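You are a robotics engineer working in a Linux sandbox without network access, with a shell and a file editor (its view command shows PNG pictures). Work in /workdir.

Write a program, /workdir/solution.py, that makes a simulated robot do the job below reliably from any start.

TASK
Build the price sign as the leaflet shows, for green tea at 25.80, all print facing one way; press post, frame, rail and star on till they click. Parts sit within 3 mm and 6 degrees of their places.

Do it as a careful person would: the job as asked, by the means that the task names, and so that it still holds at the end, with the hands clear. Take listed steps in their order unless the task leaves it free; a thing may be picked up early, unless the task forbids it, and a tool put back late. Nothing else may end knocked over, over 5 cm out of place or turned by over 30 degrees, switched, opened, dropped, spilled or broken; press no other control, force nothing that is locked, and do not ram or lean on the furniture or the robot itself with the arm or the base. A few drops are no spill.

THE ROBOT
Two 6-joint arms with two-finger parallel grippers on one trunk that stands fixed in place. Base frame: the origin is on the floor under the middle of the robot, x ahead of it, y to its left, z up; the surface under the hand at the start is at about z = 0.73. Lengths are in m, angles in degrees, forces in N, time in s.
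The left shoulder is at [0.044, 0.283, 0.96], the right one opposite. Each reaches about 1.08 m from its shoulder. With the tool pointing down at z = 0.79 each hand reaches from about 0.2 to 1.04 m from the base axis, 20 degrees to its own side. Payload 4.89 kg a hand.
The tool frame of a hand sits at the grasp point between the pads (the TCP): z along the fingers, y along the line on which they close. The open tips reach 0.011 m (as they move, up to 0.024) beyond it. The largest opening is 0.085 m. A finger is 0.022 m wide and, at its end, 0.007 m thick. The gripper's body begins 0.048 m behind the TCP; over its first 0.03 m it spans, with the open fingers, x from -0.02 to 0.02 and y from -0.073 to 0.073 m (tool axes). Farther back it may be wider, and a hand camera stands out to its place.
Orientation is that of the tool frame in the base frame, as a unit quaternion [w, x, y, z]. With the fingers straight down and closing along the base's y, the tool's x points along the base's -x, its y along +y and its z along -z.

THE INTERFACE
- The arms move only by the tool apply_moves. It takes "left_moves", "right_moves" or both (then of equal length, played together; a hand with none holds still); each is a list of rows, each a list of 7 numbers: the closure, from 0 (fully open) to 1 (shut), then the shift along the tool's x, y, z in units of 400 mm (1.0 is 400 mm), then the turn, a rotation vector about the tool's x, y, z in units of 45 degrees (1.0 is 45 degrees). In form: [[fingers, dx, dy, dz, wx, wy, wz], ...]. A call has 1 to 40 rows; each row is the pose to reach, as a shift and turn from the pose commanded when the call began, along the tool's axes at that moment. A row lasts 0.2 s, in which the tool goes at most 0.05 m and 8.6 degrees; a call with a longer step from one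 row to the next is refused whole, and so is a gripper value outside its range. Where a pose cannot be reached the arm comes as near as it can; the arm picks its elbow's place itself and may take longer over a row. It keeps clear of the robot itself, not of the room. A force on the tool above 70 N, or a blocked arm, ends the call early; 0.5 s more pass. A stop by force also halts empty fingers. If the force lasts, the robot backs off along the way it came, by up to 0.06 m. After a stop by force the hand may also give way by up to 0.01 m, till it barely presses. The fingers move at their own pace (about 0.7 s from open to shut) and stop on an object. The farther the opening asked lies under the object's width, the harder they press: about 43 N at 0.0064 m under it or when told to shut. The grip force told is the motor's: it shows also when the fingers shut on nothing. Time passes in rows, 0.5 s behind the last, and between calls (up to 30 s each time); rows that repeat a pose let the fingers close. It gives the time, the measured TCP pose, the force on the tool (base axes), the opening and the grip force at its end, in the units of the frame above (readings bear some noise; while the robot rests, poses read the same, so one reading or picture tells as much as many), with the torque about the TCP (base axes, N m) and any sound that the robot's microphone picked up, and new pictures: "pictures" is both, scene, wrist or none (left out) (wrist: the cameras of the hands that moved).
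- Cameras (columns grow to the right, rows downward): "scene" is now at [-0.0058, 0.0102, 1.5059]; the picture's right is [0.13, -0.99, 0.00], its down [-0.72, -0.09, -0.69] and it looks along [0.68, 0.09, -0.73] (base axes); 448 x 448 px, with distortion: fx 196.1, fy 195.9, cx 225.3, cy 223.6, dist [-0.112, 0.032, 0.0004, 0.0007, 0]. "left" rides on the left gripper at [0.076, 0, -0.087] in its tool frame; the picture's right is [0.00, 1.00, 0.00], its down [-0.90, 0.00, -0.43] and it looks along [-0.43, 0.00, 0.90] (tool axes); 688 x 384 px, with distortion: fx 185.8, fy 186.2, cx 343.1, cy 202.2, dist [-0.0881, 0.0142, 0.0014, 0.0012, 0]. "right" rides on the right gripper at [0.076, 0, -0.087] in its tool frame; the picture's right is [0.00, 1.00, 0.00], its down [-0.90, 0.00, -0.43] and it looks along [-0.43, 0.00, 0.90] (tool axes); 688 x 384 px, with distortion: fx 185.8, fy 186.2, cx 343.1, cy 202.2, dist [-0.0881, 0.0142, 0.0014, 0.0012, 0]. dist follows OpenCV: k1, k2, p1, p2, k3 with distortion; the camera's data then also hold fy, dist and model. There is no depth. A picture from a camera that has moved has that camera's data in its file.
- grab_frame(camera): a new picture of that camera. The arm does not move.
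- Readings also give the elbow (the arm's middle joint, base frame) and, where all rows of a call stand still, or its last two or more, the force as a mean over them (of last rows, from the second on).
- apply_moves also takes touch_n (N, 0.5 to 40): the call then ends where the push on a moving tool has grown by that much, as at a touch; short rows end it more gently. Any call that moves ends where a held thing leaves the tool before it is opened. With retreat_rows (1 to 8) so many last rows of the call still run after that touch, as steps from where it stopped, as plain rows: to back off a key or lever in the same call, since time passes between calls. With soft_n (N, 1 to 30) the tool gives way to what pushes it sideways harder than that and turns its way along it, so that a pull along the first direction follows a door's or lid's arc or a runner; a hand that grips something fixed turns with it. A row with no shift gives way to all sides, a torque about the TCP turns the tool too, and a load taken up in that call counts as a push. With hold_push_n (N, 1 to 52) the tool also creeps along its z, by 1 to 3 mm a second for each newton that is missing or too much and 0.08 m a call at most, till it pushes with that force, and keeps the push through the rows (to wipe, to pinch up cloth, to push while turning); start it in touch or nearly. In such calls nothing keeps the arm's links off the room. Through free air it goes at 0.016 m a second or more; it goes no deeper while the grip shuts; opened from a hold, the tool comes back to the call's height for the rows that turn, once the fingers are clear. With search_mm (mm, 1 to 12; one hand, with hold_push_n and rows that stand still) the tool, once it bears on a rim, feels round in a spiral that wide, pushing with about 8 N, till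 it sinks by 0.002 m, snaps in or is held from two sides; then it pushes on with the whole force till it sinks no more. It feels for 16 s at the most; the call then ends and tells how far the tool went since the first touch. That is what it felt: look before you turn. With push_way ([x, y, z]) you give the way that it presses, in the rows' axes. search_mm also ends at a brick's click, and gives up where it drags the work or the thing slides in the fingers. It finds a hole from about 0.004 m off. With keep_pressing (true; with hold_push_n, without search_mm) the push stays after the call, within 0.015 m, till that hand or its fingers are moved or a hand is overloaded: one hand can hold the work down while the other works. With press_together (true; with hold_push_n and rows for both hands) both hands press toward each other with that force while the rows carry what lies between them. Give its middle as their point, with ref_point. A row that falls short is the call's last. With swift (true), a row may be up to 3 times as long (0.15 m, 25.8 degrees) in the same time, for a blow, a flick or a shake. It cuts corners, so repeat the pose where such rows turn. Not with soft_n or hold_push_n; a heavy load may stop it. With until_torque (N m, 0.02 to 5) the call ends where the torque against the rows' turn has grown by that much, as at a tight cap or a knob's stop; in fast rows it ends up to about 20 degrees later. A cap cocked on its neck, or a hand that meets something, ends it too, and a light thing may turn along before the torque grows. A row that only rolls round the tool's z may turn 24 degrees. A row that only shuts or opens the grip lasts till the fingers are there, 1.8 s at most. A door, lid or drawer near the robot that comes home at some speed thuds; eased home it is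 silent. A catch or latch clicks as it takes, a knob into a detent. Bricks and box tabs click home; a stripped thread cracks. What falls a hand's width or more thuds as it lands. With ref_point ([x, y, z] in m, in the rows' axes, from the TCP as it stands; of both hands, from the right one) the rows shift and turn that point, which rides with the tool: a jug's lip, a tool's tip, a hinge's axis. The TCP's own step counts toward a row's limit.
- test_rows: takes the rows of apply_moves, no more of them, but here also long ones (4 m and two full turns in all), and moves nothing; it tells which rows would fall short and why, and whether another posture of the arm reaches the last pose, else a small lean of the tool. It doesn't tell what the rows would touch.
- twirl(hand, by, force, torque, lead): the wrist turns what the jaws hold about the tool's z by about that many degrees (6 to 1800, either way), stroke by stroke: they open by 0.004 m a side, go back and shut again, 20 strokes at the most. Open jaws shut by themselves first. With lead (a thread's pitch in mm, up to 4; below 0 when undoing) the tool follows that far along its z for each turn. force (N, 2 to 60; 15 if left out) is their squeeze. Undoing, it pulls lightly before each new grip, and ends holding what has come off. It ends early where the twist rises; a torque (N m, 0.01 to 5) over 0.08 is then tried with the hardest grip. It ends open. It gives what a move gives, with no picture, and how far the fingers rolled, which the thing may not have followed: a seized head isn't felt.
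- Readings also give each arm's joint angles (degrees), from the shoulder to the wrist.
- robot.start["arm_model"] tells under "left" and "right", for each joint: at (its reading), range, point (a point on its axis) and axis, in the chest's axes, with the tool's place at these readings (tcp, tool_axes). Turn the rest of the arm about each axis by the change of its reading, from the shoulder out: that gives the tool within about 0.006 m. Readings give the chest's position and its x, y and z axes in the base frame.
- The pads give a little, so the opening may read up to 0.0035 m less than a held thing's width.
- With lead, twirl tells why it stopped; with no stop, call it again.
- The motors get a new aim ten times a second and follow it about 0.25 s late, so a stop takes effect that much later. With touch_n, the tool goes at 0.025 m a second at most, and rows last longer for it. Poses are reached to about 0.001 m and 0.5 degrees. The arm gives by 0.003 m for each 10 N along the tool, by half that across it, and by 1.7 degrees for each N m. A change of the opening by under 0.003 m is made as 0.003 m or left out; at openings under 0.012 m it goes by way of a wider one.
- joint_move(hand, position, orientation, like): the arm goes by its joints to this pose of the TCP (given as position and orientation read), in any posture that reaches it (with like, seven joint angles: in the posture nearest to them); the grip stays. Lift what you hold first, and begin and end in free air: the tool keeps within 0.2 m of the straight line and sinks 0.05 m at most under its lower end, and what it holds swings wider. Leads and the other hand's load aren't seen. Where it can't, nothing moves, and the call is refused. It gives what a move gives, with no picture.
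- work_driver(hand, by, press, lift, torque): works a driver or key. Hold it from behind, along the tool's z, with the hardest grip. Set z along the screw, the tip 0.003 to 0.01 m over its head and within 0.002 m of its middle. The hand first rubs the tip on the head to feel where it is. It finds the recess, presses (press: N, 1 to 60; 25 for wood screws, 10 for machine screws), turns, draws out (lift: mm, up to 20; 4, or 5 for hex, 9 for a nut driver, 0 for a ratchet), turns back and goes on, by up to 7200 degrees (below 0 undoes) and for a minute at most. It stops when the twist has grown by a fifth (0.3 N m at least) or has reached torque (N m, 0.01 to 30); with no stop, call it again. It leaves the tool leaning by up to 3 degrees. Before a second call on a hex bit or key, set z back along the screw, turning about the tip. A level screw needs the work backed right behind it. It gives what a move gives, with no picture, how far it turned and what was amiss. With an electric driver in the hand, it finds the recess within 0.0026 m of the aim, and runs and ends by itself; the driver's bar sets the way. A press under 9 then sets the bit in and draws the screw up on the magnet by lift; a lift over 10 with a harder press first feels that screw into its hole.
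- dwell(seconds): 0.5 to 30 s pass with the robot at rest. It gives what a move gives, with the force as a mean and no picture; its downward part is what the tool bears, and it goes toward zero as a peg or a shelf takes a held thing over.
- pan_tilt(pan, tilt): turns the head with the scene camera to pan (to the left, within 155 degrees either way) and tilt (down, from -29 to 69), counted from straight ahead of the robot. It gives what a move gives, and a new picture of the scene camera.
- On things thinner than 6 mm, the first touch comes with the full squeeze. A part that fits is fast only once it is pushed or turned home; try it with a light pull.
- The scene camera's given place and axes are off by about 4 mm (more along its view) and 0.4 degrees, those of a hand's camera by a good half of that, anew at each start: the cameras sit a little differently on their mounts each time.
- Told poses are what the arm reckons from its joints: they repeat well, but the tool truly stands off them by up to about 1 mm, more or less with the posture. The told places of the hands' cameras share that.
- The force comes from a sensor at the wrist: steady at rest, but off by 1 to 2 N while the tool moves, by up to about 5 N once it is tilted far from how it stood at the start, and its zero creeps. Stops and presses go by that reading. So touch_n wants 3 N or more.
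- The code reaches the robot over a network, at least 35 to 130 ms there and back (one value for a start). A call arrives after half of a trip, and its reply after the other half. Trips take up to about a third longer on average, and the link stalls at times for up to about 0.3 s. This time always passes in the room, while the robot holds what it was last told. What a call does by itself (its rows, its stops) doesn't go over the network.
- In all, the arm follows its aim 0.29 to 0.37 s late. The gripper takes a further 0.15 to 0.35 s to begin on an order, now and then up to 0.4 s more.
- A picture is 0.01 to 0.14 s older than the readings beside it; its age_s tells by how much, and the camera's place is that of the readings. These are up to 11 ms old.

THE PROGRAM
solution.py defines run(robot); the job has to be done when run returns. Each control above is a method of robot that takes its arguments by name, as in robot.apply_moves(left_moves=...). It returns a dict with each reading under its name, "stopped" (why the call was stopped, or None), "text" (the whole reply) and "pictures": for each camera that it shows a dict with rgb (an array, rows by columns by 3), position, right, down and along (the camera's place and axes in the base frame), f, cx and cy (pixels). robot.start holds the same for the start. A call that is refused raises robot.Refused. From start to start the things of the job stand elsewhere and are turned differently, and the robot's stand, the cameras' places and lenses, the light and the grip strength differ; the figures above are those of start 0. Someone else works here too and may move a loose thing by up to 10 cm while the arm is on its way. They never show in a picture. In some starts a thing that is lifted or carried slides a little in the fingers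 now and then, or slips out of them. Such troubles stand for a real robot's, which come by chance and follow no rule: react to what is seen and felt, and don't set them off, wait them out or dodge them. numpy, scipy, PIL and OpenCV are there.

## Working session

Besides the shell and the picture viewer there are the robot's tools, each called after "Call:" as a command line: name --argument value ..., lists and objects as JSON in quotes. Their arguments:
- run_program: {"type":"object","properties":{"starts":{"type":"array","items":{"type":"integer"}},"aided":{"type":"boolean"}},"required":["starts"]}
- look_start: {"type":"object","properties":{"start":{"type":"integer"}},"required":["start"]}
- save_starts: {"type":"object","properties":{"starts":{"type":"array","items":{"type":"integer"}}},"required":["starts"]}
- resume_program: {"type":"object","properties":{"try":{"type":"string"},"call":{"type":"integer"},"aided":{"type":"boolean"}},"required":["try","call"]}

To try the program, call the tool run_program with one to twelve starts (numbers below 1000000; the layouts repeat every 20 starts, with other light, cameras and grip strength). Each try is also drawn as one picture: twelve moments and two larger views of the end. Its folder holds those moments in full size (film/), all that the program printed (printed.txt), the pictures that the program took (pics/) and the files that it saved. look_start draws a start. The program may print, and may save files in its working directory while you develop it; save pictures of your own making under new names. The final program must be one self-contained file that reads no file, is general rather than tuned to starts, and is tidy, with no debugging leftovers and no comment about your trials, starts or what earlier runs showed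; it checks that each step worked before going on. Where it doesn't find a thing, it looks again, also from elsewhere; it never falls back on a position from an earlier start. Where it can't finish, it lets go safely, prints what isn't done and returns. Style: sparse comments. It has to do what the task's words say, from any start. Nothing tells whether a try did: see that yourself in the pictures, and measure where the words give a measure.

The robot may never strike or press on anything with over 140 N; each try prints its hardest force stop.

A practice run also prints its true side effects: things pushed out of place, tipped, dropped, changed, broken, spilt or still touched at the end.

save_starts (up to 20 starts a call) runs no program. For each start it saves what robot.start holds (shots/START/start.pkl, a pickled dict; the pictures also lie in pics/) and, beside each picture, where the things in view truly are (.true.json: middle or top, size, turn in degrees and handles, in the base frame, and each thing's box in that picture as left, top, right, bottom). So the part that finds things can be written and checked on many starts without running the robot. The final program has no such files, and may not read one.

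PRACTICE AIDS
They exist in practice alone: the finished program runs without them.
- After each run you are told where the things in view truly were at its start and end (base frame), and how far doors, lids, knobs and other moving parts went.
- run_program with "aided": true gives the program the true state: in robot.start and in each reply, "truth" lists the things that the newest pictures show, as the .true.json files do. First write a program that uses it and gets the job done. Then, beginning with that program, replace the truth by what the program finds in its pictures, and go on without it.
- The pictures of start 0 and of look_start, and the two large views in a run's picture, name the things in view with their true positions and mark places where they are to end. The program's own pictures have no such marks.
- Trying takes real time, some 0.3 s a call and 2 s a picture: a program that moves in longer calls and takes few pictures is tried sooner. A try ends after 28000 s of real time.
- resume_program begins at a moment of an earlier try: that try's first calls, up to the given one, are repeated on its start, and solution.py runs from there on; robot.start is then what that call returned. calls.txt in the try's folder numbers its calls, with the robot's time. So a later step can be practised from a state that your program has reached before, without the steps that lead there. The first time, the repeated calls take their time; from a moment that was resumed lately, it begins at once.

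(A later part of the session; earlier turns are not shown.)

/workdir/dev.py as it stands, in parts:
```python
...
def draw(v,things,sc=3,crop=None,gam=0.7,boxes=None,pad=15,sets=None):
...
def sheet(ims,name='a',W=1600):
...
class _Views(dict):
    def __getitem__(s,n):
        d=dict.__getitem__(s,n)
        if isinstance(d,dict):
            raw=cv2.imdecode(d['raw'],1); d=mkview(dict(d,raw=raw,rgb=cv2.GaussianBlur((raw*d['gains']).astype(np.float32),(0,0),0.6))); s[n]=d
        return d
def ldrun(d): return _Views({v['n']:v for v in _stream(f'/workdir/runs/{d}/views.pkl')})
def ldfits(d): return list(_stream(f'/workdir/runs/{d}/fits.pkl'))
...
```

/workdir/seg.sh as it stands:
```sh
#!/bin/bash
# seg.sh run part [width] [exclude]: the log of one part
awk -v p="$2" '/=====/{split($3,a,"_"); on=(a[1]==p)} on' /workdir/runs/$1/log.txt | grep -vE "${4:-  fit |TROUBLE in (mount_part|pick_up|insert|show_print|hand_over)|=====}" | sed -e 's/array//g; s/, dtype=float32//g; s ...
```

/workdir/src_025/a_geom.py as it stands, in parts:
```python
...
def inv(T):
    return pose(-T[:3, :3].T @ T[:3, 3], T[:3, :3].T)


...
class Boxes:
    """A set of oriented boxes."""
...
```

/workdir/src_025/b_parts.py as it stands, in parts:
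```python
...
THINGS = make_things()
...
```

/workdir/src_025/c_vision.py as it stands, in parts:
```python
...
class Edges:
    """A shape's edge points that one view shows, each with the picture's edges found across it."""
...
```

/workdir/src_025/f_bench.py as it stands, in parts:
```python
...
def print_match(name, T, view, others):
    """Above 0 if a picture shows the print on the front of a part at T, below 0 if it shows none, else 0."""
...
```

```bash
cd /workdir && ./seg.sh 025_start65 . 200
```

```text
[122] refit . 0.55 [ 665.6 -254.   769.1] yaw -115.3 lean 0.4 truth [0.666, -0.254, 0.768] -115.0
[125] refit . 0.58 [ 666.1 -254.3  768.4] yaw -115.2 lean 0.7 truth [0.666, -0.254, 0.768] -115.0
[128] took . right cost 0.00 open 26 width 5.9 [ 0.  -0.1  0.3]
[131] DELIBERATE DROP . [ 0.61 -0.16  0.83]
[132] TRUTH moved point tile [0.607, -0.163, 0.864] -135.0 -> [0.632, -0.138, 0.74] -134.0 85
[132]    reply {} None [] {'heard': 'thud'}
[134] TROUBLE in travel the . has left the right hand
[144] search tile rack [1.09 1.2  0.37 0.39 0.27 0.36 0.41] [ 691.1 -266.4  752.8] yaw -115.3 lean 0.3 truth [0.691, -0.266, 0.752] -115.0
[144] search . [0.39 0.39 1.5  1.5  1.49 1.49 1.22 1.02] [ 631.4 -138.8  737.8] yaw 125.8 lean 90.1 truth [0.631, -0.139, 0.737] -134.0
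[144] found again . stray [ 631.4 -138.8  737.8] yaw 125.8 lean 90.1 truth [0.631, -0.139, 0.737] -134.0
[148] refit . 0.74 [ 631.1 -138.8  737.3] yaw 33.7 lean 90.0 truth [0.631, -0.139, 0.737] -134.0
[148] print . False [([0., 0.]), ([0., 0.]), ([0., 0.]), ([0., 0.])]
[151] refit . 0.75 [ 631.2 -139.   737.3] yaw 70.0 lean 90.0 truth [0.631, -0.139, 0.737] -134.0
[154] took . right cost 0.65 open 26 width 5.9 [0.2 0.6 0.9]
[156] met right 1 tool [ 0.69 -0.01  0.91] z [-0.35  0.23 -0.91]
[159] refit . 0.76 [699.3   0.6 888.2] yaw 151.2 lean 75.0 truth [0.7, 0.0, 0.888] -27.0
[159] print . False [([0.]), ([-0.36]), ([0.]), ([0.])]
[162] met right 0 tool [ 0.48 -0.16  0.91] z [-0.31  0.38 -0.87]
[165] refit . 0.78 [ 459.7 -160.3  890.5] yaw -56.8 lean 100.3 truth [0.46, -0.16, 0.89] -57.0
[165] print . False [([0.]), ([0.]), ([0.]), ([-0.17])]
[167] met right 0 tool [ 0.48 -0.16  0.91] z [-0.31  0.38 -0.87]
[170] refit . 0.77 [ 459.6 -160.4  889.3] yaw -57.2 lean 100.3 truth [0.46, -0.16, 0.889] -58.0
[170] print . False [([0.]), ([0.]), ([0.]), ([-0.15])]
[173] met right 0 tool [ 0.68 -0.02  0.99] z [ 0.26  0.56 -0.79]
[176] refit . 0.75 [699.8  -0.2 979.5] yaw -112.2 lean 63.1 truth [0.7, -0.001, 0.979] -112.0
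[176] print . False [([0.]), ([-0.28]), ([0.]), ([0.])]
[178] met right 0 tool [ 0.68 -0.02  0.99] z [ 0.26  0.57 -0.78]
[181] refit . 0.73 [699.8   0.  979.7] yaw -111.7 lean 62.7 truth [0.7, 0.0, 0.979] -112.0
[181] print . False [([0.]), ([-0.24]), ([0.]), ([0.])]
[183]    reply {} stopped in row 8 (right hand): the held thing left the tool
[184] TROUBLE in travel the . has left the right hand
[184] TROUBLE in meet the . has left the right hand
[184] TROUBLE in meet the . has left the right hand
[196] search tile rack [1.06 1.13 0.4  0.35 0.33 0.41 0.4 ] [ 691.3 -266.6  752.9] yaw -115.3 lean 0.1 truth [0.691, -0.266, 0.752] -115.0
[196] search . [0.27 0.27 1.5  1.51 1.51 1.5  1.49 1.5 ] [636.5   5.8 733.7] yaw 74.7 lean 90.0 truth [0.636, 0.006, 0.733] 75.0
[196] found again . stray [636.5   5.8 733.7] yaw 74.7 lean 90.0 truth [0.636, 0.006, 0.733] 75.0
[204] refit . 0.89 [636.1   5.5 733.2] yaw 74.7 lean 90.0 truth [0.636, 0.006, 0.733] 75.0
[204] print . True [([ 0.14, -0.13]), ([-0.11, -0.12]), ([0., 0.]), ([0., 0.])]
[207] refit . 0.89 [636.1   5.5 733.2] yaw -105.2 lean 90.0 truth [0.636, 0.006, 0.733] 75.0
[210] took . right cost 1.20 open 34 width 14.0 [0.5 1.5 3. ]
[214] met right 0 tool [ 0.67 -0.01  0.89] z [ 0.33  0.79 -0.52]
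[217] refit . 0.63 [699.4  -0.2 890.2] yaw 99.2 lean 105.0 truth [0.699, 0.0, 0.89] -79.0
[219] refit . 0.60 [699.1  -0.4 890.1] yaw 98.4 lean 105.0 truth [0.7, 0.0, 0.89] -79.0
[222] took . left cost 0.75 open 26 width 5.9 [-1.6 -0.3 -0.8]
[225] handed over to left {'left': 0.0059, 'right': 0.0226}
[227] met left 2 tool [0.72 0.02 0.89] z [-0.27 -0.22 -0.94]
[230] refit . 0.90 [699.4  -0.3 890.2] yaw 31.9 lean 71.9 truth [0.7, 0.0, 0.89] -143.0
[232] refit . 0.87 [699.3  -0.3 889.9] yaw 33.5 lean 71.4 truth [0.7, 0.0, 0.89] -143.0
[235] took . right cost 0.50 open 26 width 5.9 [ 2.2 -1.8 -0.8]
[238] handed over to right {'left': 0.0148, 'right': 0.0059}
[251] touch . off goal [-0.23  0.34  0.23] force [0.1 0.7 0.6] width 5.9 True
[254] shows . True [480.6  35.5 857.4] yaw -179.6 lean 0.2 truth [0.481, 0.035, 0.856] 0.0
```

```bash
cd /workdir && cat src/b_parts.py && cat dev.py && cat dbg.py
```

```text
# ---------------------------------------------------------------- the things (mm; x along, -y to the front, z up)

PRICE = ("2", "5", ".", "8", "0", "yuan")
TILE_WIDTH = {".": 14.0, "yuan": 35.0}
TILE_EDGES = np.cumsum([0] + [TILE_WIDTH.get(mark, 38.0) + 5.2 for mark in PRICE])
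TILE_EDGES -= TILE_EDGES[-1] / 2
FACING = (-135, -45)
REDS, GREYS = {"red", "orange", "pink"}, {"black", "metal", "white", "paper"}
LOOKS = {"red": REDS, "orange": REDS, "pink": REDS, "yellow": {"yellow", "red"}, "black": GREYS, "metal": GREYS,
         "white": GREYS | {"bright", "ivory"}, "paper": REDS | GREYS | {"bright", "ivory", "yellow", "green", "wood"}}
RACKS = {"card": "card rack", "star": "star rack", "frame": "frame rest", **{mark: "tile rack" for mark in PRICE}}
RACK_SLOTS = [(-108, -28, 8, None), (-54, -28, 8, None), (0, -28, 8, "."), (54, -28, 8, None), (108, -28, 8, None),
              (-87, 28, 30, None), (-29, 28, 30, "yuan"), (29, 28, 30, None), (87, 28, 30, None)]


def mm(x=0.0, y=0.0, z=0.0):
    return shift(x * MM, y * MM, z * MM)


def tile_row(mark, x=0.0, y=0.0, z=0.0):
    half = TILE_WIDTH.get(mark, 38.0) / 2
    return x - half, x + half, y - 3, y + 3, z, z + 60, "white" if mark == "yuan" else "yellow"


def pocket(x, y, z, half_x, half_y, height):
    a, b = half_x - 3, half_y - 3
    return [(x + x0, x + x1, y + y0, y + y1, z, z + height, "unseen") for x0, x1, y0, y1 in (
        (-half_x, half_x, -half_y, -b), (-half_x, half_x, b, half_y), (-half_x, -a, -b, b), (a, half_x, -b, b))]


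def star_outline(y):
    angle = np.radians(np.arange(-60, 241, 15))
    size = np.where(np.arange(len(angle)) % 2, 0.8, 1.0)
    return np.c_[39.0 * size * np.cos(angle), np.full(len(angle), y), 40.5 + 25.3 * size * np.sin(angle)]


class Thing:
    """Something on the table: its shape, the colours to search it by, the heights it may stand at, the room it
    takes, and the boxes it can be held by, each with the axes along which it can be pinched."""

    def __init__(self, shape, colours, heights=(0,), headings=(-180, 180), solid=None, holds=None):
        self.shape, self.colours, self.headings = shape, colours, headings
        self.solid = Boxes.spans(solid) if solid else shape.boxes
        self.holds = Boxes.spans(holds) if holds else self.solid
        self.jaws = [row[6] for row in holds] if holds else ["xyz"] * len(self.holds.c)
        self.stances = [mm(z=h) for h in heights]
        self.skin = self.solid.skin(0.008)
        self.looks = set().union(*(LOOKS.get(colour, {colour}) for colour in shape.colours))
        corners = self.solid.skin(1.0)
        self.facets = np.unique(ConvexHull(corners).equations.round(5), axis=0)
        middle = pose((corners.min(0) + corners.max(0)) / 2)
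        flips = [np.eye(4)] + [middle @ turn(axis, 180) @ inv(middle) for axis in "yzx"]
        self.flips = [F for F in flips if self.solid.distance(apply(F, corners)).max() < 0.001]

    def at_rest(self, T):
        """The pose next to T in which the thing rests evenly on the table or in its rack, if there is one."""
        centre = self.skin.mean(0)
        planes = [(S[2, :3], S[2, 3]) for S in self.stances]
        planes += sorted(((-f[:3], -f[3]) for f in self.facets), key=lambda plane: -T[2, :3] @ plane[0])
        for normal, offset in planes:
            up = T[:3, :3] @ normal
            rise = TABLE + normal @ centre + offset - apply(T, centre)[2]
            if up[2] > np.cos(np.radians(5)) and abs(rise) < 0.0045:
                pivot = pose(apply(T, centre))
                return shift(z=rise) @ pivot @ twist([0, 0, 0, *np.cross(up, (0, 0, 1))]) @ inv(pivot) @ T
        return None


def tile_rack(slots):
    """The rack with tiles in these slots."""
    rows = [(-140, 140, -45, 45, 0, 8, "wood"), (-140, 140, 10, 45, 8, 30, "wood")]
    for x, y, z, mark in RACK_SLOTS:
        rows += pocket(x, y, z, TILE_WIDTH.get(mark, 38.0) / 2 + 5, 8, 14)
    shape = Shape(rows + [tile_row(mark, x, y, z) for x, y, z, mark in slots])
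    return Thing(shape, {"yellow": 0.6, "wood": 0.4} if slots else {"wood": 1.0}, headings=FACING)


def make_things():
    arrow = ([(-10, -36, 12.2), (10, -36, 12.2), (0, -53, 12.2)], (0, 0, 1), "white", True)
    frame = mirrored([(113.5, 127.8, 6.4, 21.6, 22, 87, "red"), (121.3, 127.8, 6.4, 21.6, 87, 146, "red"),
                      (113.5, 121.3, 6.4, 11.3, 87, 146, "red"), (113.5, 121.3, 16.7, 21.6, 87, 146, "red"),
                      (114.3, 117.3, -19.7, -12.3, 22, 42.3, "red")])
    frame += [(-127.8, 127.8, -22.7, 22.7, 14, 22, "red"), (-113.5, 113.5, 6.4, 21.6, 80.6, 87, "red"),
              (-117.3, 117.3, -22.7, -19.7, 22, 42.3, "red"), (-117.3, 117.3, -12.3, -9.3, 22, 42.3, "red"),
              (-14.5, 14.5, -14.5, 14.5, -1, 14, "red")]
    frame += [(x - 1.5, x + 1.5, -19.7, -12.3, 22, 42.3, "red") for x in TILE_EDGES[1:-1]]
    star = [(-11.7, 11.7, -6.3, 6.3, 0, 15, "orange"), (-29, 29, -2.9, 2.9, 29, 52, "unseen"),
            (-17, 17, -2.9, 2.9, 15, 60, "unseen")]
    card = (-120, 120, -2, 2, 0, 56)
    sheet = [(-210, 210, 0, 1, 0, 297, "paper")]
    things = {
        "foot": Thing(Shape([(-89.8, 89.8, -59.8, 59.8, 2, 10.3, "black"), (-15.4, 15.4, -15.4, 15.4, 10.3, 33, "unseen")],
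                            [arrow]), {"black": 1.0}, solid=[(-90, 90, -60, 60, 0, 12), (-15.4, 15.4, -15.4, 15.4, 12, 33)]),
        "post": Thing(Shape([(-10, 10, -10, 10, 0, 61, "metal"), (-10, 10, -10, 10, 61, 75, "red")], step=3),
                      {"red": 0.6, "metal": 0.4}, solid=[(-10, 10, -10, 10, 0, 75)]),
        "frame": Thing(Shape(frame), {"red": 1.0}, (0, 10), solid=frame + [(-117.3, 117.3, -22.7, -9.3, 42.3, 46)],
                       holds=mirrored([(113.5, 127.8, 6.4, 21.6, 50, 146, "xy")]) + [
                           (-113.5, 113.5, 6.4, 21.6, 80.6, 87, "yz"), (-14.5, 14.5, -14.5, 14.5, -1, 14, "xy"),
                           (-127.8, 127.8, -22.7, 22.7, 14, 22, "yz"), (-112, 112, -22.7, -9.3, 14, 46, "y")]),
        "card": Thing(Shape([(*card, "green")]), {"green": 1.0}, (8,), FACING),
        "rail": Thing(Shape([(-131.4, 131.4, -11.5, 11.5, 0, 15.7, "red"), (-8, 8, -3, 3, 15.7, 27, "red")]),
                      {"red": 1.0}, headings=(-180, 0)),
        "star": Thing(Shape(star, [(star_outline(y), (0, np.sign(y), 0), "orange", False) for y in (-3, 3)]),
                      {"orange": 1.0}, (10,), FACING,
                      solid=star[:1] + [(-38, 38, -3, 3, 28, 53), (-20, 20, -3, 3, 18, 65)],
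                      holds=[(*star[0][:6], "xy"), (-31, 31, -3, 3, 20, 62, "y"), (-4, 4, -3, 3, 0, 65.5, "z"),
                             (-38.5, 38.5, -3, 3, 36.5, 44.5, "x")]),
        "full rack": tile_rack(RACK_SLOTS),
        "tile rack": tile_rack([]),
        "card rack": Thing(Shape([(-100, 100, -40, 40, 0, 8, "wood"), (-120, 120, -27, -23, 8, 64, "pink")] + mirrored(
            [(58, 82, y, y + 7, 8, 24, "unseen") for y in (-35, -22, 15, 28)])),
            {"pink": 0.7, "wood": 0.3}, headings=FACING),
        "star rack": Thing(Shape([(-100, 100, -35, 35, 0, 10, "wood")] + pocket(-58, 0, 10, 15, 15, 14)
                                 + pocket(35, 0, 10, 16.5, 11, 12)), {"wood": 1.0}, headings=FACING),
        "frame rest": Thing(Shape([(-110, 110, -45, 45, 0, 10, "wood")] + mirrored(
            [(70, 90, -24, 24, 10, 22, "unseen"), (70, 90, -32, -25, 10, 34, "unseen"),
             (70, 90, 25, 32, 10, 34, "unseen")])), {"wood": 1.0}, headings=FACING),
        "leaflet": Thing(Shape(sheet, step=8), {"paper": 1.0}, headings=FACING,
                         solid=[(-210, 210, 0, 20, 0, 297)]),
    }
    things["leaflet"].stances = [mm(z=4) @ turn("x", -30)]
    things["frame"].stances += [mm(z=8) @ turn("y", a) for a in (-10, 10)]
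    things["post"].stances = [mm(z=h) @ turn("y", a) @ mm(z=-37.5) for h, a in (
        (10, 90), (20, 90), (20, 72), (20, 108), (40, 90), (37.5, 0), (37.5, 180))]
    for mark in PRICE + ("3", "6", "9"):
        row = tile_row(mark)
        things[mark] = Thing(Shape([row], step=2.5), {row[6]: 1.0}, ())
    return things


def front(y, face, patch):
    """Points all over a part's front, and which of them lie in its printed patch. Both are spans in x and z."""
    x, z = (a.ravel() for a in np.meshgrid(np.linspace(*face[:2], 40), np.linspace(*face[2:], 40)))
    printed = (x > patch[0]) & (x < patch[1]) & (z > patch[2]) & (z < patch[3])
    return np.c_[x, np.full(len(x), y), z] * MM, printed


THINGS = make_things()
FRONTS = {**{mark: front(-3, (-15, 15, 3, 57), (-11, 11, 14, 55)) for mark in PRICE},
          ".": front(-3, (-4.5, 4.5, 3, 57), (-5, 5, 14, 25)),
          "card": front(-2, (-115, 115, 4, 52), (-102, 13, 9, 46)),
          "star": front(-3, (-24, 24, 26, 55), (-18, 18, 30, 51))}
import glob,pickle,json,time,sys
src=''.join(open(f).read() for f in sorted(glob.glob('/workdir/src/[a-y]_*.py')))
exec(compile(src,'src','exec'),globals())
np.set_printoptions(precision=4,suppress=True,linewidth=170)
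def q2T(p,q): return pose(p,Rotation.from_quat([q[1],q[2],q[3],q[0]]).as_matrix())
def picT(p):
    u,_,vt=np.linalg.svd(np.array([p['right'],p['down'],p['along']]).T); return pose(p['position'],u@vt)
def ldv(f,hand='left',corr=np.eye(4)):
    d=pickle.load(open(f,'rb')); p=d['pic']; l=d['last']
    tool=q2T(l[hand+'_position'],l[hand+'_orientation'])
    hid=hand_boxes(l[hand+'_width'],False).at(tool) if 'hand_boxes' in globals() else None
    v=View(p,picT(p)@corr,hand,tool,hid); v.raw=p['rgb']; v.truth=d['truth']; return v
def draw(v,things,sc=3,crop=None,gam=0.7,boxes=None,pad=15,sets=None):
    im=cv2.resize((255*(getattr(v,'raw',v.rgb)/255.)**gam).astype(np.uint8),None,fx=sc,fy=sc,interpolation=cv2.INTER_CUBIC)
    al=[]
    for s,T in things:
        e=Edges(v,s,inv(v.T)@T,Boxes(),2); al.append(e.uv)
        _,w=e.match(np.zeros(len(e.p)),0.7) if len(e.p) else (0,[])
        for uv,o,ww in zip(e.uv,e.outline,w):
            cv2.circle(im,tuple(np.round(((uv+.5)*sc-.5)*8).astype(int)),8,((0,255,255) if o else (255,255,0)) if ww>0.25 else (0,0,255),-1,cv2.LINE_AA,3)
    if boxes is not None:
        for c,h,R in zip(boxes.c,boxes.h,boxes.R):
            for k in range(3):
                t,a,b=np.roll(np.eye(3),-k,axis=0)
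                for n in (a+b,a-b,b-a,-a-b):
                    P=c+(h*(n+np.linspace(-1,1,12)[:,None]*t))@R.T
                    P=P[apply(inv(v.T),P)[:,2]>0.01]
                    if len(P)>1: cv2.polylines(im,[np.clip((v.project(P)+.5)*sc-.5,-9000,9000).astype(np.int32)],False,(255,0,255),1)
    if crop=='auto':
        a=np.concatenate(al)
        crop=[*np.maximum(a.min(0)-pad,0),*(a.max(0)+pad)] if len(a) else None
    if crop is not None: im=im[int(crop[1]*sc):int(crop[3]*sc),int(crop[0]*sc):int(crop[2]*sc)]
    return im
def sheet(ims,name='a',W=1600):
    rows=[[]]
    for i in ims:
        i=i[:,:W]
        if sum(j.shape[1]+4 for j in rows[-1])+i.shape[1]>W and rows[-1]: rows.append([])
        rows[-1].append(i)
    out=[]
    for r in rows:
        H=max(i.shape[0] for i in r)+4; a=np.hstack([cv2.copyMakeBorder(i,0,H-i.shape[0],0,4,0) for i in r]); out.append(a)
    W=max(a.shape[1] for a in out)
    cv2.imwrite(f'/workdir/v/{name}.png',np.vstack([cv2.copyMakeBorder(a,0,0,0,W-a.shape[1],0) for a in out])[:,:,::-1])
def edge_report(shape,items,minn=6):
    # per straight edge: best shift along its two normals, in mm
    keys={}
    for v,C in items:
        e=Edges(v,shape,C,Boxes(),3)
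        if not len(e.p): continue
        g,w=e.match(np.zeros(len(e.p)),1.2)
        for j,i in enumerate(e.index):
            p=shape.p[i]; t=shape.t[i]; k=(tuple(np.round((p-t*(p@t))*1000,1)+0.),tuple(np.round(t,2)+0.))
            J=[((v.pixels(apply(C,p+1e-3*n))-e.uv[j])@e.n[j]) for n in (shape.n1[i],shape.n2[i])]
            keys.setdefault(k,[shape.n1[i],shape.n2[i],[]])[2].append((*J,g[j],w[j]))
    for k,(n1,n2,r) in sorted(keys.items(),key=lambda a:(a[0][1],a[0][0])):
        r=np.array(r); w=r[:,3]
        if w.sum()<minn: continue
        H=r[:,:2].T@(r[:,:2]*w[:,None])+np.eye(2)*0.3; d=np.linalg.solve(H,r[:,:2].T@(w*r[:,2])); sd=np.sqrt(np.diag(np.linalg.inv(H)))*0.6
        print('xyz'[int(np.argmax(np.abs(k[1])))],np.array(k[0]),'->',np.round(np.array(k[0])+d[0]*n1+d[1]*n2,1),'sd',np.round(np.abs(sd[0]*n1+sd[1]*n2),1),'n',int(w.sum()),'/',len(w))
def rect(v,T,ax,val,ur,vr,res=0.25,gam=0.7,tick=10,flip=False):
    # plane of T's frame: ax = 'xz' etc, the third coordinate = val (mm)
    a=np.arange(ur[0],ur[1],res); b=np.arange(vr[1],vr[0],-res)
    P=np.full((len(b),len(a),3),float(val)); P[...,'xyz'.index(ax[0])]=a[None]; P[...,'xyz'.index(ax[1])]=b[:,None]
    m=v.project(apply(T,P*MM)).astype(np.float32)
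    im=cv2.remap((255*(getattr(v,'raw',v.rgb)/255.)**gam).astype(np.uint8),m[...,0],m[...,1],cv2.INTER_CUBIC)
    if tick:
        for u in np.arange(np.ceil(ur[0]/tick)*tick,ur[1],tick):
            x=int(round((u-ur[0])/res))
            if u%(2*tick)==0 or tick/res>30: cv2.putText(im,'%d'%u,(x-8,10),0,0.35,(255,255,0),1)
            for w in np.arange(np.ceil(vr[0]/tick)*tick,vr[1],tick):
                y=int(round((vr[1]-w)/res)); cv2.drawMarker(im,(x,y),(0,255,255),0,3)
        for w in np.arange(np.ceil(vr[0]/tick)*tick,vr[1],tick): cv2.putText(im,'%d'%w,(0,int((vr[1]-w)/res)+3),0,0.35,(255,255,0),1)
    return im
def rawfit(shape,T,vs,spread=[.003]*3+[.02]*3,reach=8,others=None):
    x,q,C,_=adjust([(v,shape,(lambda x,v=v: inv(v.T)@T@twist(x))) for v in vs],spread,others,reach); return T@twist(x),q
def mkview(d):
    v=View.__new__(View); v.__dict__.update(d); b=Boxes(); b.__dict__.update(d['hidden']); v.hidden=b; v.rgb=v.rgb.astype(np.float32); return v
def ldsurvey(f):
    vs,ext=pickle.load(open(f,'rb')); return [mkview(d) for d in vs],ext
NAMES={'foot':'sign foot','post':'sign post','frame':'sign frame','rail':'top rail','card':'green tea card','star':'orange star','full rack':'tile rack','tile rack':'tile rack','star rack':'post rack','card rack':'card rack','frame rest':'frame rest',
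 '2':'figure two tile','5':'figure five tile','8':'figure eight tile','0':'figure zero tile','3':'figure three tile','6':'figure six tile','9':'figure nine tile','.':'point tile','yuan':'white currency tile'}
def centre(name,T):
    b=THINGS[name].solid; lo,hi=(b.c-b.h).min(0),(b.c+b.h).max(0); return apply(T,(lo+hi)/2)
def _stream(f):
    with open(f,'rb') as h:
        while True:
            try: yield pickle.load(h)
            except EOFError: return
class _Views(dict):
    def __getitem__(s,n):
        d=dict.__getitem__(s,n)
        if isinstance(d,dict):
            raw=cv2.imdecode(d['raw'],1); d=mkview(dict(d,raw=raw,rgb=cv2.GaussianBlur((raw*d['gains']).astype(np.float32),(0,0),0.6))); s[n]=d
        return d
def ldrun(d): return _Views({v['n']:v for v in _stream(f'/workdir/runs/{d}/views.pkl')})
def ldfits(d): return list(_stream(f'/workdir/runs/{d}/fits.pkl'))
def ldjob(d,tag,start=None):
    class R: pass
    R.start=pickle.load(open(f'/workdir/shots/{int(d.split("start")[1])%20}/start.pkl','rb'))
    j=Job(R); _,_,st=pickle.load(open(f'/workdir/runs/{d}/state_{tag}.pkl','rb')); room=st.pop('room'); vars(j).update(st); vars(j.room).update(room); return j
def six(T): return np.round(untwist(T)*np.r_[[1e3]*3,[57.3]*3],2)
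def showfit(run,ns,sc=3,name='a',pad=25,which=-1):
    V=ldrun(run); F=ldfits(run); ims=[]
    for n in ns:
        fs=[f for f in F if any(i[0]==n for i in f)]
        v=V[n]
        ims.append(draw(v,[(THINGS[nm].shape,v.T@C) for k,nm,_,C in fs[which] if k==n],sc,'auto',pad=pad) if fs else draw(v,[],1))
    sheet(ims,name)


# ================= development only =================
import pickle as _pk, time as _tm, base64 as _b64, zlib as _zl, traceback as _tb
np.set_printoptions(precision=2, suppress=True, linewidth=200)
_D = dict(n=0, calls=0, job=None, t0=_tm.time(), truth={})
_NAMES={'foot':'sign foot','post':'sign post','frame':'sign frame','rail':'top rail','card':'green tea card','star':'orange star','full rack':'tile rack','tile rack':'tile rack','star rack':'post rack','card rack':'card rack','frame rest':'frame rest',
 '2':'figure two tile','5':'figure five tile','8':'figure eight tile','0':'figure zero tile','3':'figure three tile','6':'figure six tile','9':'figure nine tile','.':'point tile','yuan':'white currency tile'}
def LOG(*a):
    with open('log.txt', 'a') as f: print('[%d]' % _D['calls'], *a, file=f)
def _six(T): return untwist(T) * np.r_[[1e3] * 3, [57.3] * 3]
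def _state(j): return {k: v for k, v in vars(j).items() if k not in ('robot', 'arms', 'reply', 'heard', 'room')} | {'room': vars(j.room)}
def _plain(o):
    if isinstance(o, View): return ('View', getattr(o, 'n', -1))
    return o
class _Robot:
    def __init__(s, r): s.r, s.start, s.Refused = r, r.start, r.Refused
    def __getattr__(s, k):
        def call(**kw):
            _D['calls'] += 1
            try: out = getattr(s.r, k)(**kw)
            except s.Refused as e:
                LOG('REFUSED', k, e); raise
            for t in out.get('truth') or []:
                if isinstance(t, dict):
                    o = _D['truth'].get(t['name'])
                    if o and np.abs(np.array(o['centre']) - t['centre']).max() > 0.004 and t['name'] not in [_NAMES[h[0]] for h in _D['job'].held.values() if h]:
                        LOG('TRUTH moved', t['name'], o['centre'], o['yaw'], '->', t['centre'], t['yaw'], t['tilt'])
                    _D['truth'][t['name']] = t
            extra = {a: b for a, b in out.items() if 'hear' in a and b}
            if (out.get('stopped') and 'as was asked' not in out['stopped']) or any(extra.values()) or 'short' in out['text'] or 'search_mm' in kw:
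                LOG('   reply', {a: b for a, b in kw.items() if 'moves' not in a}, out['stopped'], [l for l in out['text'].split('\n') if l.split(':')[0] not in out][:3], extra)
            _D['last'] = out; _D['ws'] = _D.get('ws', [])[-3:] + [(out.get('left_width'), out.get('right_width'))]
            return out
        return call
def _wrap(cls, name, after=None, before=None):
    old = getattr(cls, name)
    def new(self, *a, **k):
        if before: before(self, *a, **k)
        try: r = old(self, *a, **k)
        except Trouble as e:
            LOG('TROUBLE in', name, e, *([_D['ws'][:3]] if name == 'pinch' else [])); raise
        if after: after(self, r, *a, **k)
        return r
    setattr(cls, name, new)
def _view(self, v, camera, picture):
    v.n = _D['n']; _D['n'] += 1
    d = dict(vars(v), hidden=vars(v.hidden), rgb=None, raw=cv2.imencode('.png', picture['rgb'])[1], gains=np.median(self.tints[camera], axis=0) if self.tints[camera] else 1.0,
             poses=dict(self.poses), held=dict(self.held), tools=dict(self.tool), call=_D['calls'])
    with open('views.pkl', 'ab') as f: _pk.dump(d, f)
_wrap(Rig, 'view', _view)
_adjust = adjust
def adjust(items, *a, **k):
    x, q = _adjust(items, *a, **k)
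    names = [next((n for n, t in THINGS.items() if t.shape is s), '?') for _, s, _ in items]
    if not _D.get('quiet'):
        LOG('  fit', ' '.join('%s@%d:%.2f' % (n, v.n, k) for n, (v, _, _), k in zip(names, items, q)), *(np.round(c * np.r_[[1e3] * 3, [57.3] * 3], 1) for c in x.reshape(-1, 6)))
    with open('fits.pkl', 'ab') as f: _pk.dump([(v.n, n, g(0 * x), g(x)) for n, (v, _, g) in zip(names, items)], f)
    _D['q'] = q
    return x, q
def _where(j, name, T=None):
    if T is None and name not in j.poses: return 'none'
    T = j.poses[name] if T is None else T; b = THINGS[name].solid; c = apply(T, ((b.c - b.h).min(0) + (b.c + b.h).max(0)) / 2)
    t = _D['truth'].get(_NAMES.get(name))
    return '%s yaw %.1f lean %.1f' % (np.round(c * 1e3, 1), heading(T), lean(T)) + (' truth %s %s' % (t['centre'], t['yaw']) if t else '')
_wrap(Bench, 'search', lambda s, r, name, *a, **k: (_D.update(quiet=0), LOG('search', name, getattr(s, 'scores', ''), _where(s, name, r) if r is not None else None)), lambda s, *a, **k: _D.update(quiet=1))
_wrap(Bench, 'refit', lambda s, r, name, *a, **k: LOG('refit', name, '%.2f' % r, _where(s, name)))
_wrap(Bench, 'calibrate', lambda s, r, h: LOG('calibrate', h, r, _where(s, 'foot')))
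_wrap(Bench, 'read_tiles', lambda s, r, h: LOG('read', r, [(m, np.round(s.poses[m][:2, 3], 2)) for m in PRICE if m in s.poses]))
_wrap(Job, 'pinch', lambda s, r, name, hand, g, w, *a, **k: LOG('took', name, hand, 'cost %.2f open %.0f' % (g.cost, w * 1e3), 'width %.1f' % (s.width[hand] * 1e3), s.force[hand]))
for _n in 'travel insert close_up pick_up show_print hand_over measure meet find_again find_sign set_foot sort_tiles'.split(): _wrap(Job, _n)
_wrap(Job, 'shows', lambda s, r, name, *a: LOG('shows', name, r, _where(s, name)))
_wrap(Job, 'meet', lambda s, r, hand, *a: LOG('met', hand, r, 'tool', s.tool[hand][:3, 3], 'z', s.tool[hand][:3, 2]))
_wrap(Job, 'hand_over', lambda s, r, hand, *a: LOG('handed over to', r, s.width))
_wrap(Job, 'read_print', lambda s, r, name, views: LOG('print', name, name not in s.unread, [np.round([print_match(name, s.poses[name] @ F, v, s.standing([name])) for v in views], 2) for F in THINGS[name].flips]))
_wrap(Job, 'find_again', lambda s, r, name, *a: LOG('found again', name, 'stray' if name in s.stray else 'known', _where(s, name)))
def _save(j, tag):
    LOG('=====', tag, 'robot t', j.reply.get('time'), 'real %.0f' % (_tm.time() - _D['t0']))
    _pk.dump((_D['calls'], _D['n'], _state(j)), open('state_%s.pkl' % tag, 'wb'))
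_wrap(Job, 'mount_part', None, lambda s, step, again: _save(s, step.name + ('_%d' % again if again else '')))
def _note(self, what, step, hand, goal):
    LOG(what, step.name, 'off goal', (self.tool[hand][:3, 3] - goal[:3, 3]) * 1e3, 'force', self.force[hand], 'width %.1f' % (self.width[hand] * 1e3), bool(self.reply['stopped']))
Job.note = _note
Job.note2 = lambda s, name, T, views: LOG('final', name, [np.round(np.sort(digit_scores(v, T))[-2:], 2) if name in GLYPHS else round(float(print_match(name, T, v, s.standing([name], True))), 2) for v in views])
_prepare = Job.prepare
Job.prepare = lambda s: None if s.poses else _prepare(s)
# forced troubles, to practise the fallbacks
_aligner = Job.aligner
def _offaligner(self, step, hand):
    align = _aligner(self, step, hand)
    if 'offset:' + step.name not in FORCE: return align
    def off():
        r = align(); n, g = self.held[hand]; self.held[hand] = (n, mm(2.5, 3.2) @ g); return r
    return off
Job.aligner = _offaligner
_press = Job.press_home
def _nopress(self, hand, forces):
    if self.held[hand] and 'nopress:' + self.held[hand][0] in FORCE: return
    _press(self, hand, forces)
Job.press_home = _nopress
_wrap(Job, 'press_on_top', lambda s, r, name: LOG('pressed on top', name, s.clicked()))
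_wrap(Job, 'nudge', lambda s, r, name: LOG('nudged', name, s.tool['left'][:3, 3], s.tool['right'][:3, 3]))
_wrap(Job, 'put_away', lambda s, r, *a: LOG('put away'))
_insert = Job.insert
def _shiftinsert(self, step, hand, again):
    if 'shift:' + step.name in FORCE:
        FORCE.remove('shift:' + step.name); c = pose(self.middle('foot')); LOG('FORCED shift')
        for n in self.built: self.poses[n] = mm(25, -45) @ c @ turn('z', 12) @ inv(c) @ self.poses[n]
    if 'stuck:' + step.name in FORCE and again < 3: raise Trouble('forced')
    return _insert(self, step, hand, again)
Job.insert = _shiftinsert
def _restore(j):
    if not RESUME: return False
    _D['calls'], _D['n'], st = _pk.loads(_zl.decompress(_b64.b64decode(RESUME)))
    room = st.pop('room'); vars(j).update(st); vars(j.room).update(room); j.read(j.robot.start)
    return True
_init = Rig.__init__
def _newinit(self, robot):
    _init(self, _Robot(robot)); _D['job'] = self; _restore(self)
Rig.__init__ = _newinit
# deliberate drops, to practise the recovery
_follow = Rig.follow
def _dropfollow(self, hand, path, **o):
    load = self.held[hand]
    rng = _D.setdefault('rng', np.random.default_rng(int(abs(self.robot.start['left_position'][0]) * 1e4) + SEED))
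    if load and load[0] + '?' in DROPS:
        DROPS.remove(load[0] + '?')
        if rng.random() < 0.4: DROPS.append(load[0])
    if load and load[0] in DROPS and len(path) > 7 and not o and not self.held[OTHER[hand]]:
        DROPS.remove(load[0]); k = int(rng.integers(2, len(path) + 1))
        _follow(self, hand, path[:k]); LOG('DELIBERATE DROP', load[0], self.carried(hand)[:3, 3])
        self.held[hand] = None; self.fingers(hand, self.width[hand] + 0.012); self.read(self.robot.dwell(seconds=1.0)); self.held[hand] = load
        self.fingers(hand, 0.0); LOG('still held'); return _follow(self, hand, path[k:])
    return _follow(self, hand, path, **o)
Rig.follow = _dropfollow
_persist = Job.persist
def _goon(self, name, action):
    if name in self.built: return
    if vars(self).pop('first_lost', None): self.find_again(name, 0)
    try: _persist(self, name, action)
    except Trouble as e:
        LOG('GAVE UP', name, e); print('gave up', name, e)
        if not (GOON and (name in PRICE or name == 'card')): raise
        self.clear_hands()
Job.persist = _goon
_run = run
def run(robot):
    try: _run(robot)
    except Exception:
        LOG(_tb.format_exc()); print(_tb.format_exc()[-600:])
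    _save(_D['job'], 'end')
```

```bash
cd /workdir && cat > t15.py <<'E'
from dev import *
run=sys.argv[1]; name=sys.argv[2]; c0,c1=int(sys.argv[3]),int(sys.argv[4])
V=ldrun(run); F=ldfits(run); ims=[]
for n in sorted(V):
    d=dict.__getitem__(V,n); call=d['call'] if isinstance(d,dict) else d.call
    if c0<=call<=c1:
        v=V[n]
        fs=[i for f in F for i in f if i[0]==n and i[1]==name]
        if not fs: continue
        T=v.T@fs[-1][3]
        print(n,call,v.hand,[round(float(print_match(name,T@Fl,v,Boxes())),2) for Fl in THINGS[name].flips])
        ims.append(draw(v,[(THINGS[name].shape,T)],5,'auto',pad=12)); 
        e=Edges(v,THINGS[name].shape,inv(v.T)@T,Boxes(),2); a=e.uv
        ims.append(draw(v,[],5,[*np.maximum(a.min(0)-12,0),*(a.max(0)+12)]))
sheet(ims)
E
OMP_NUM_THREADS=1 python3 t15.py 025_start65 . 197 208
```

```text
56 200 left [0.14, -0.11, 0.0, 0.0]
57 204 right [-0.13, -0.12, 0.0, 0.0]
58 207 right [-0.1, -0.06, 0.0, 0.0]
```

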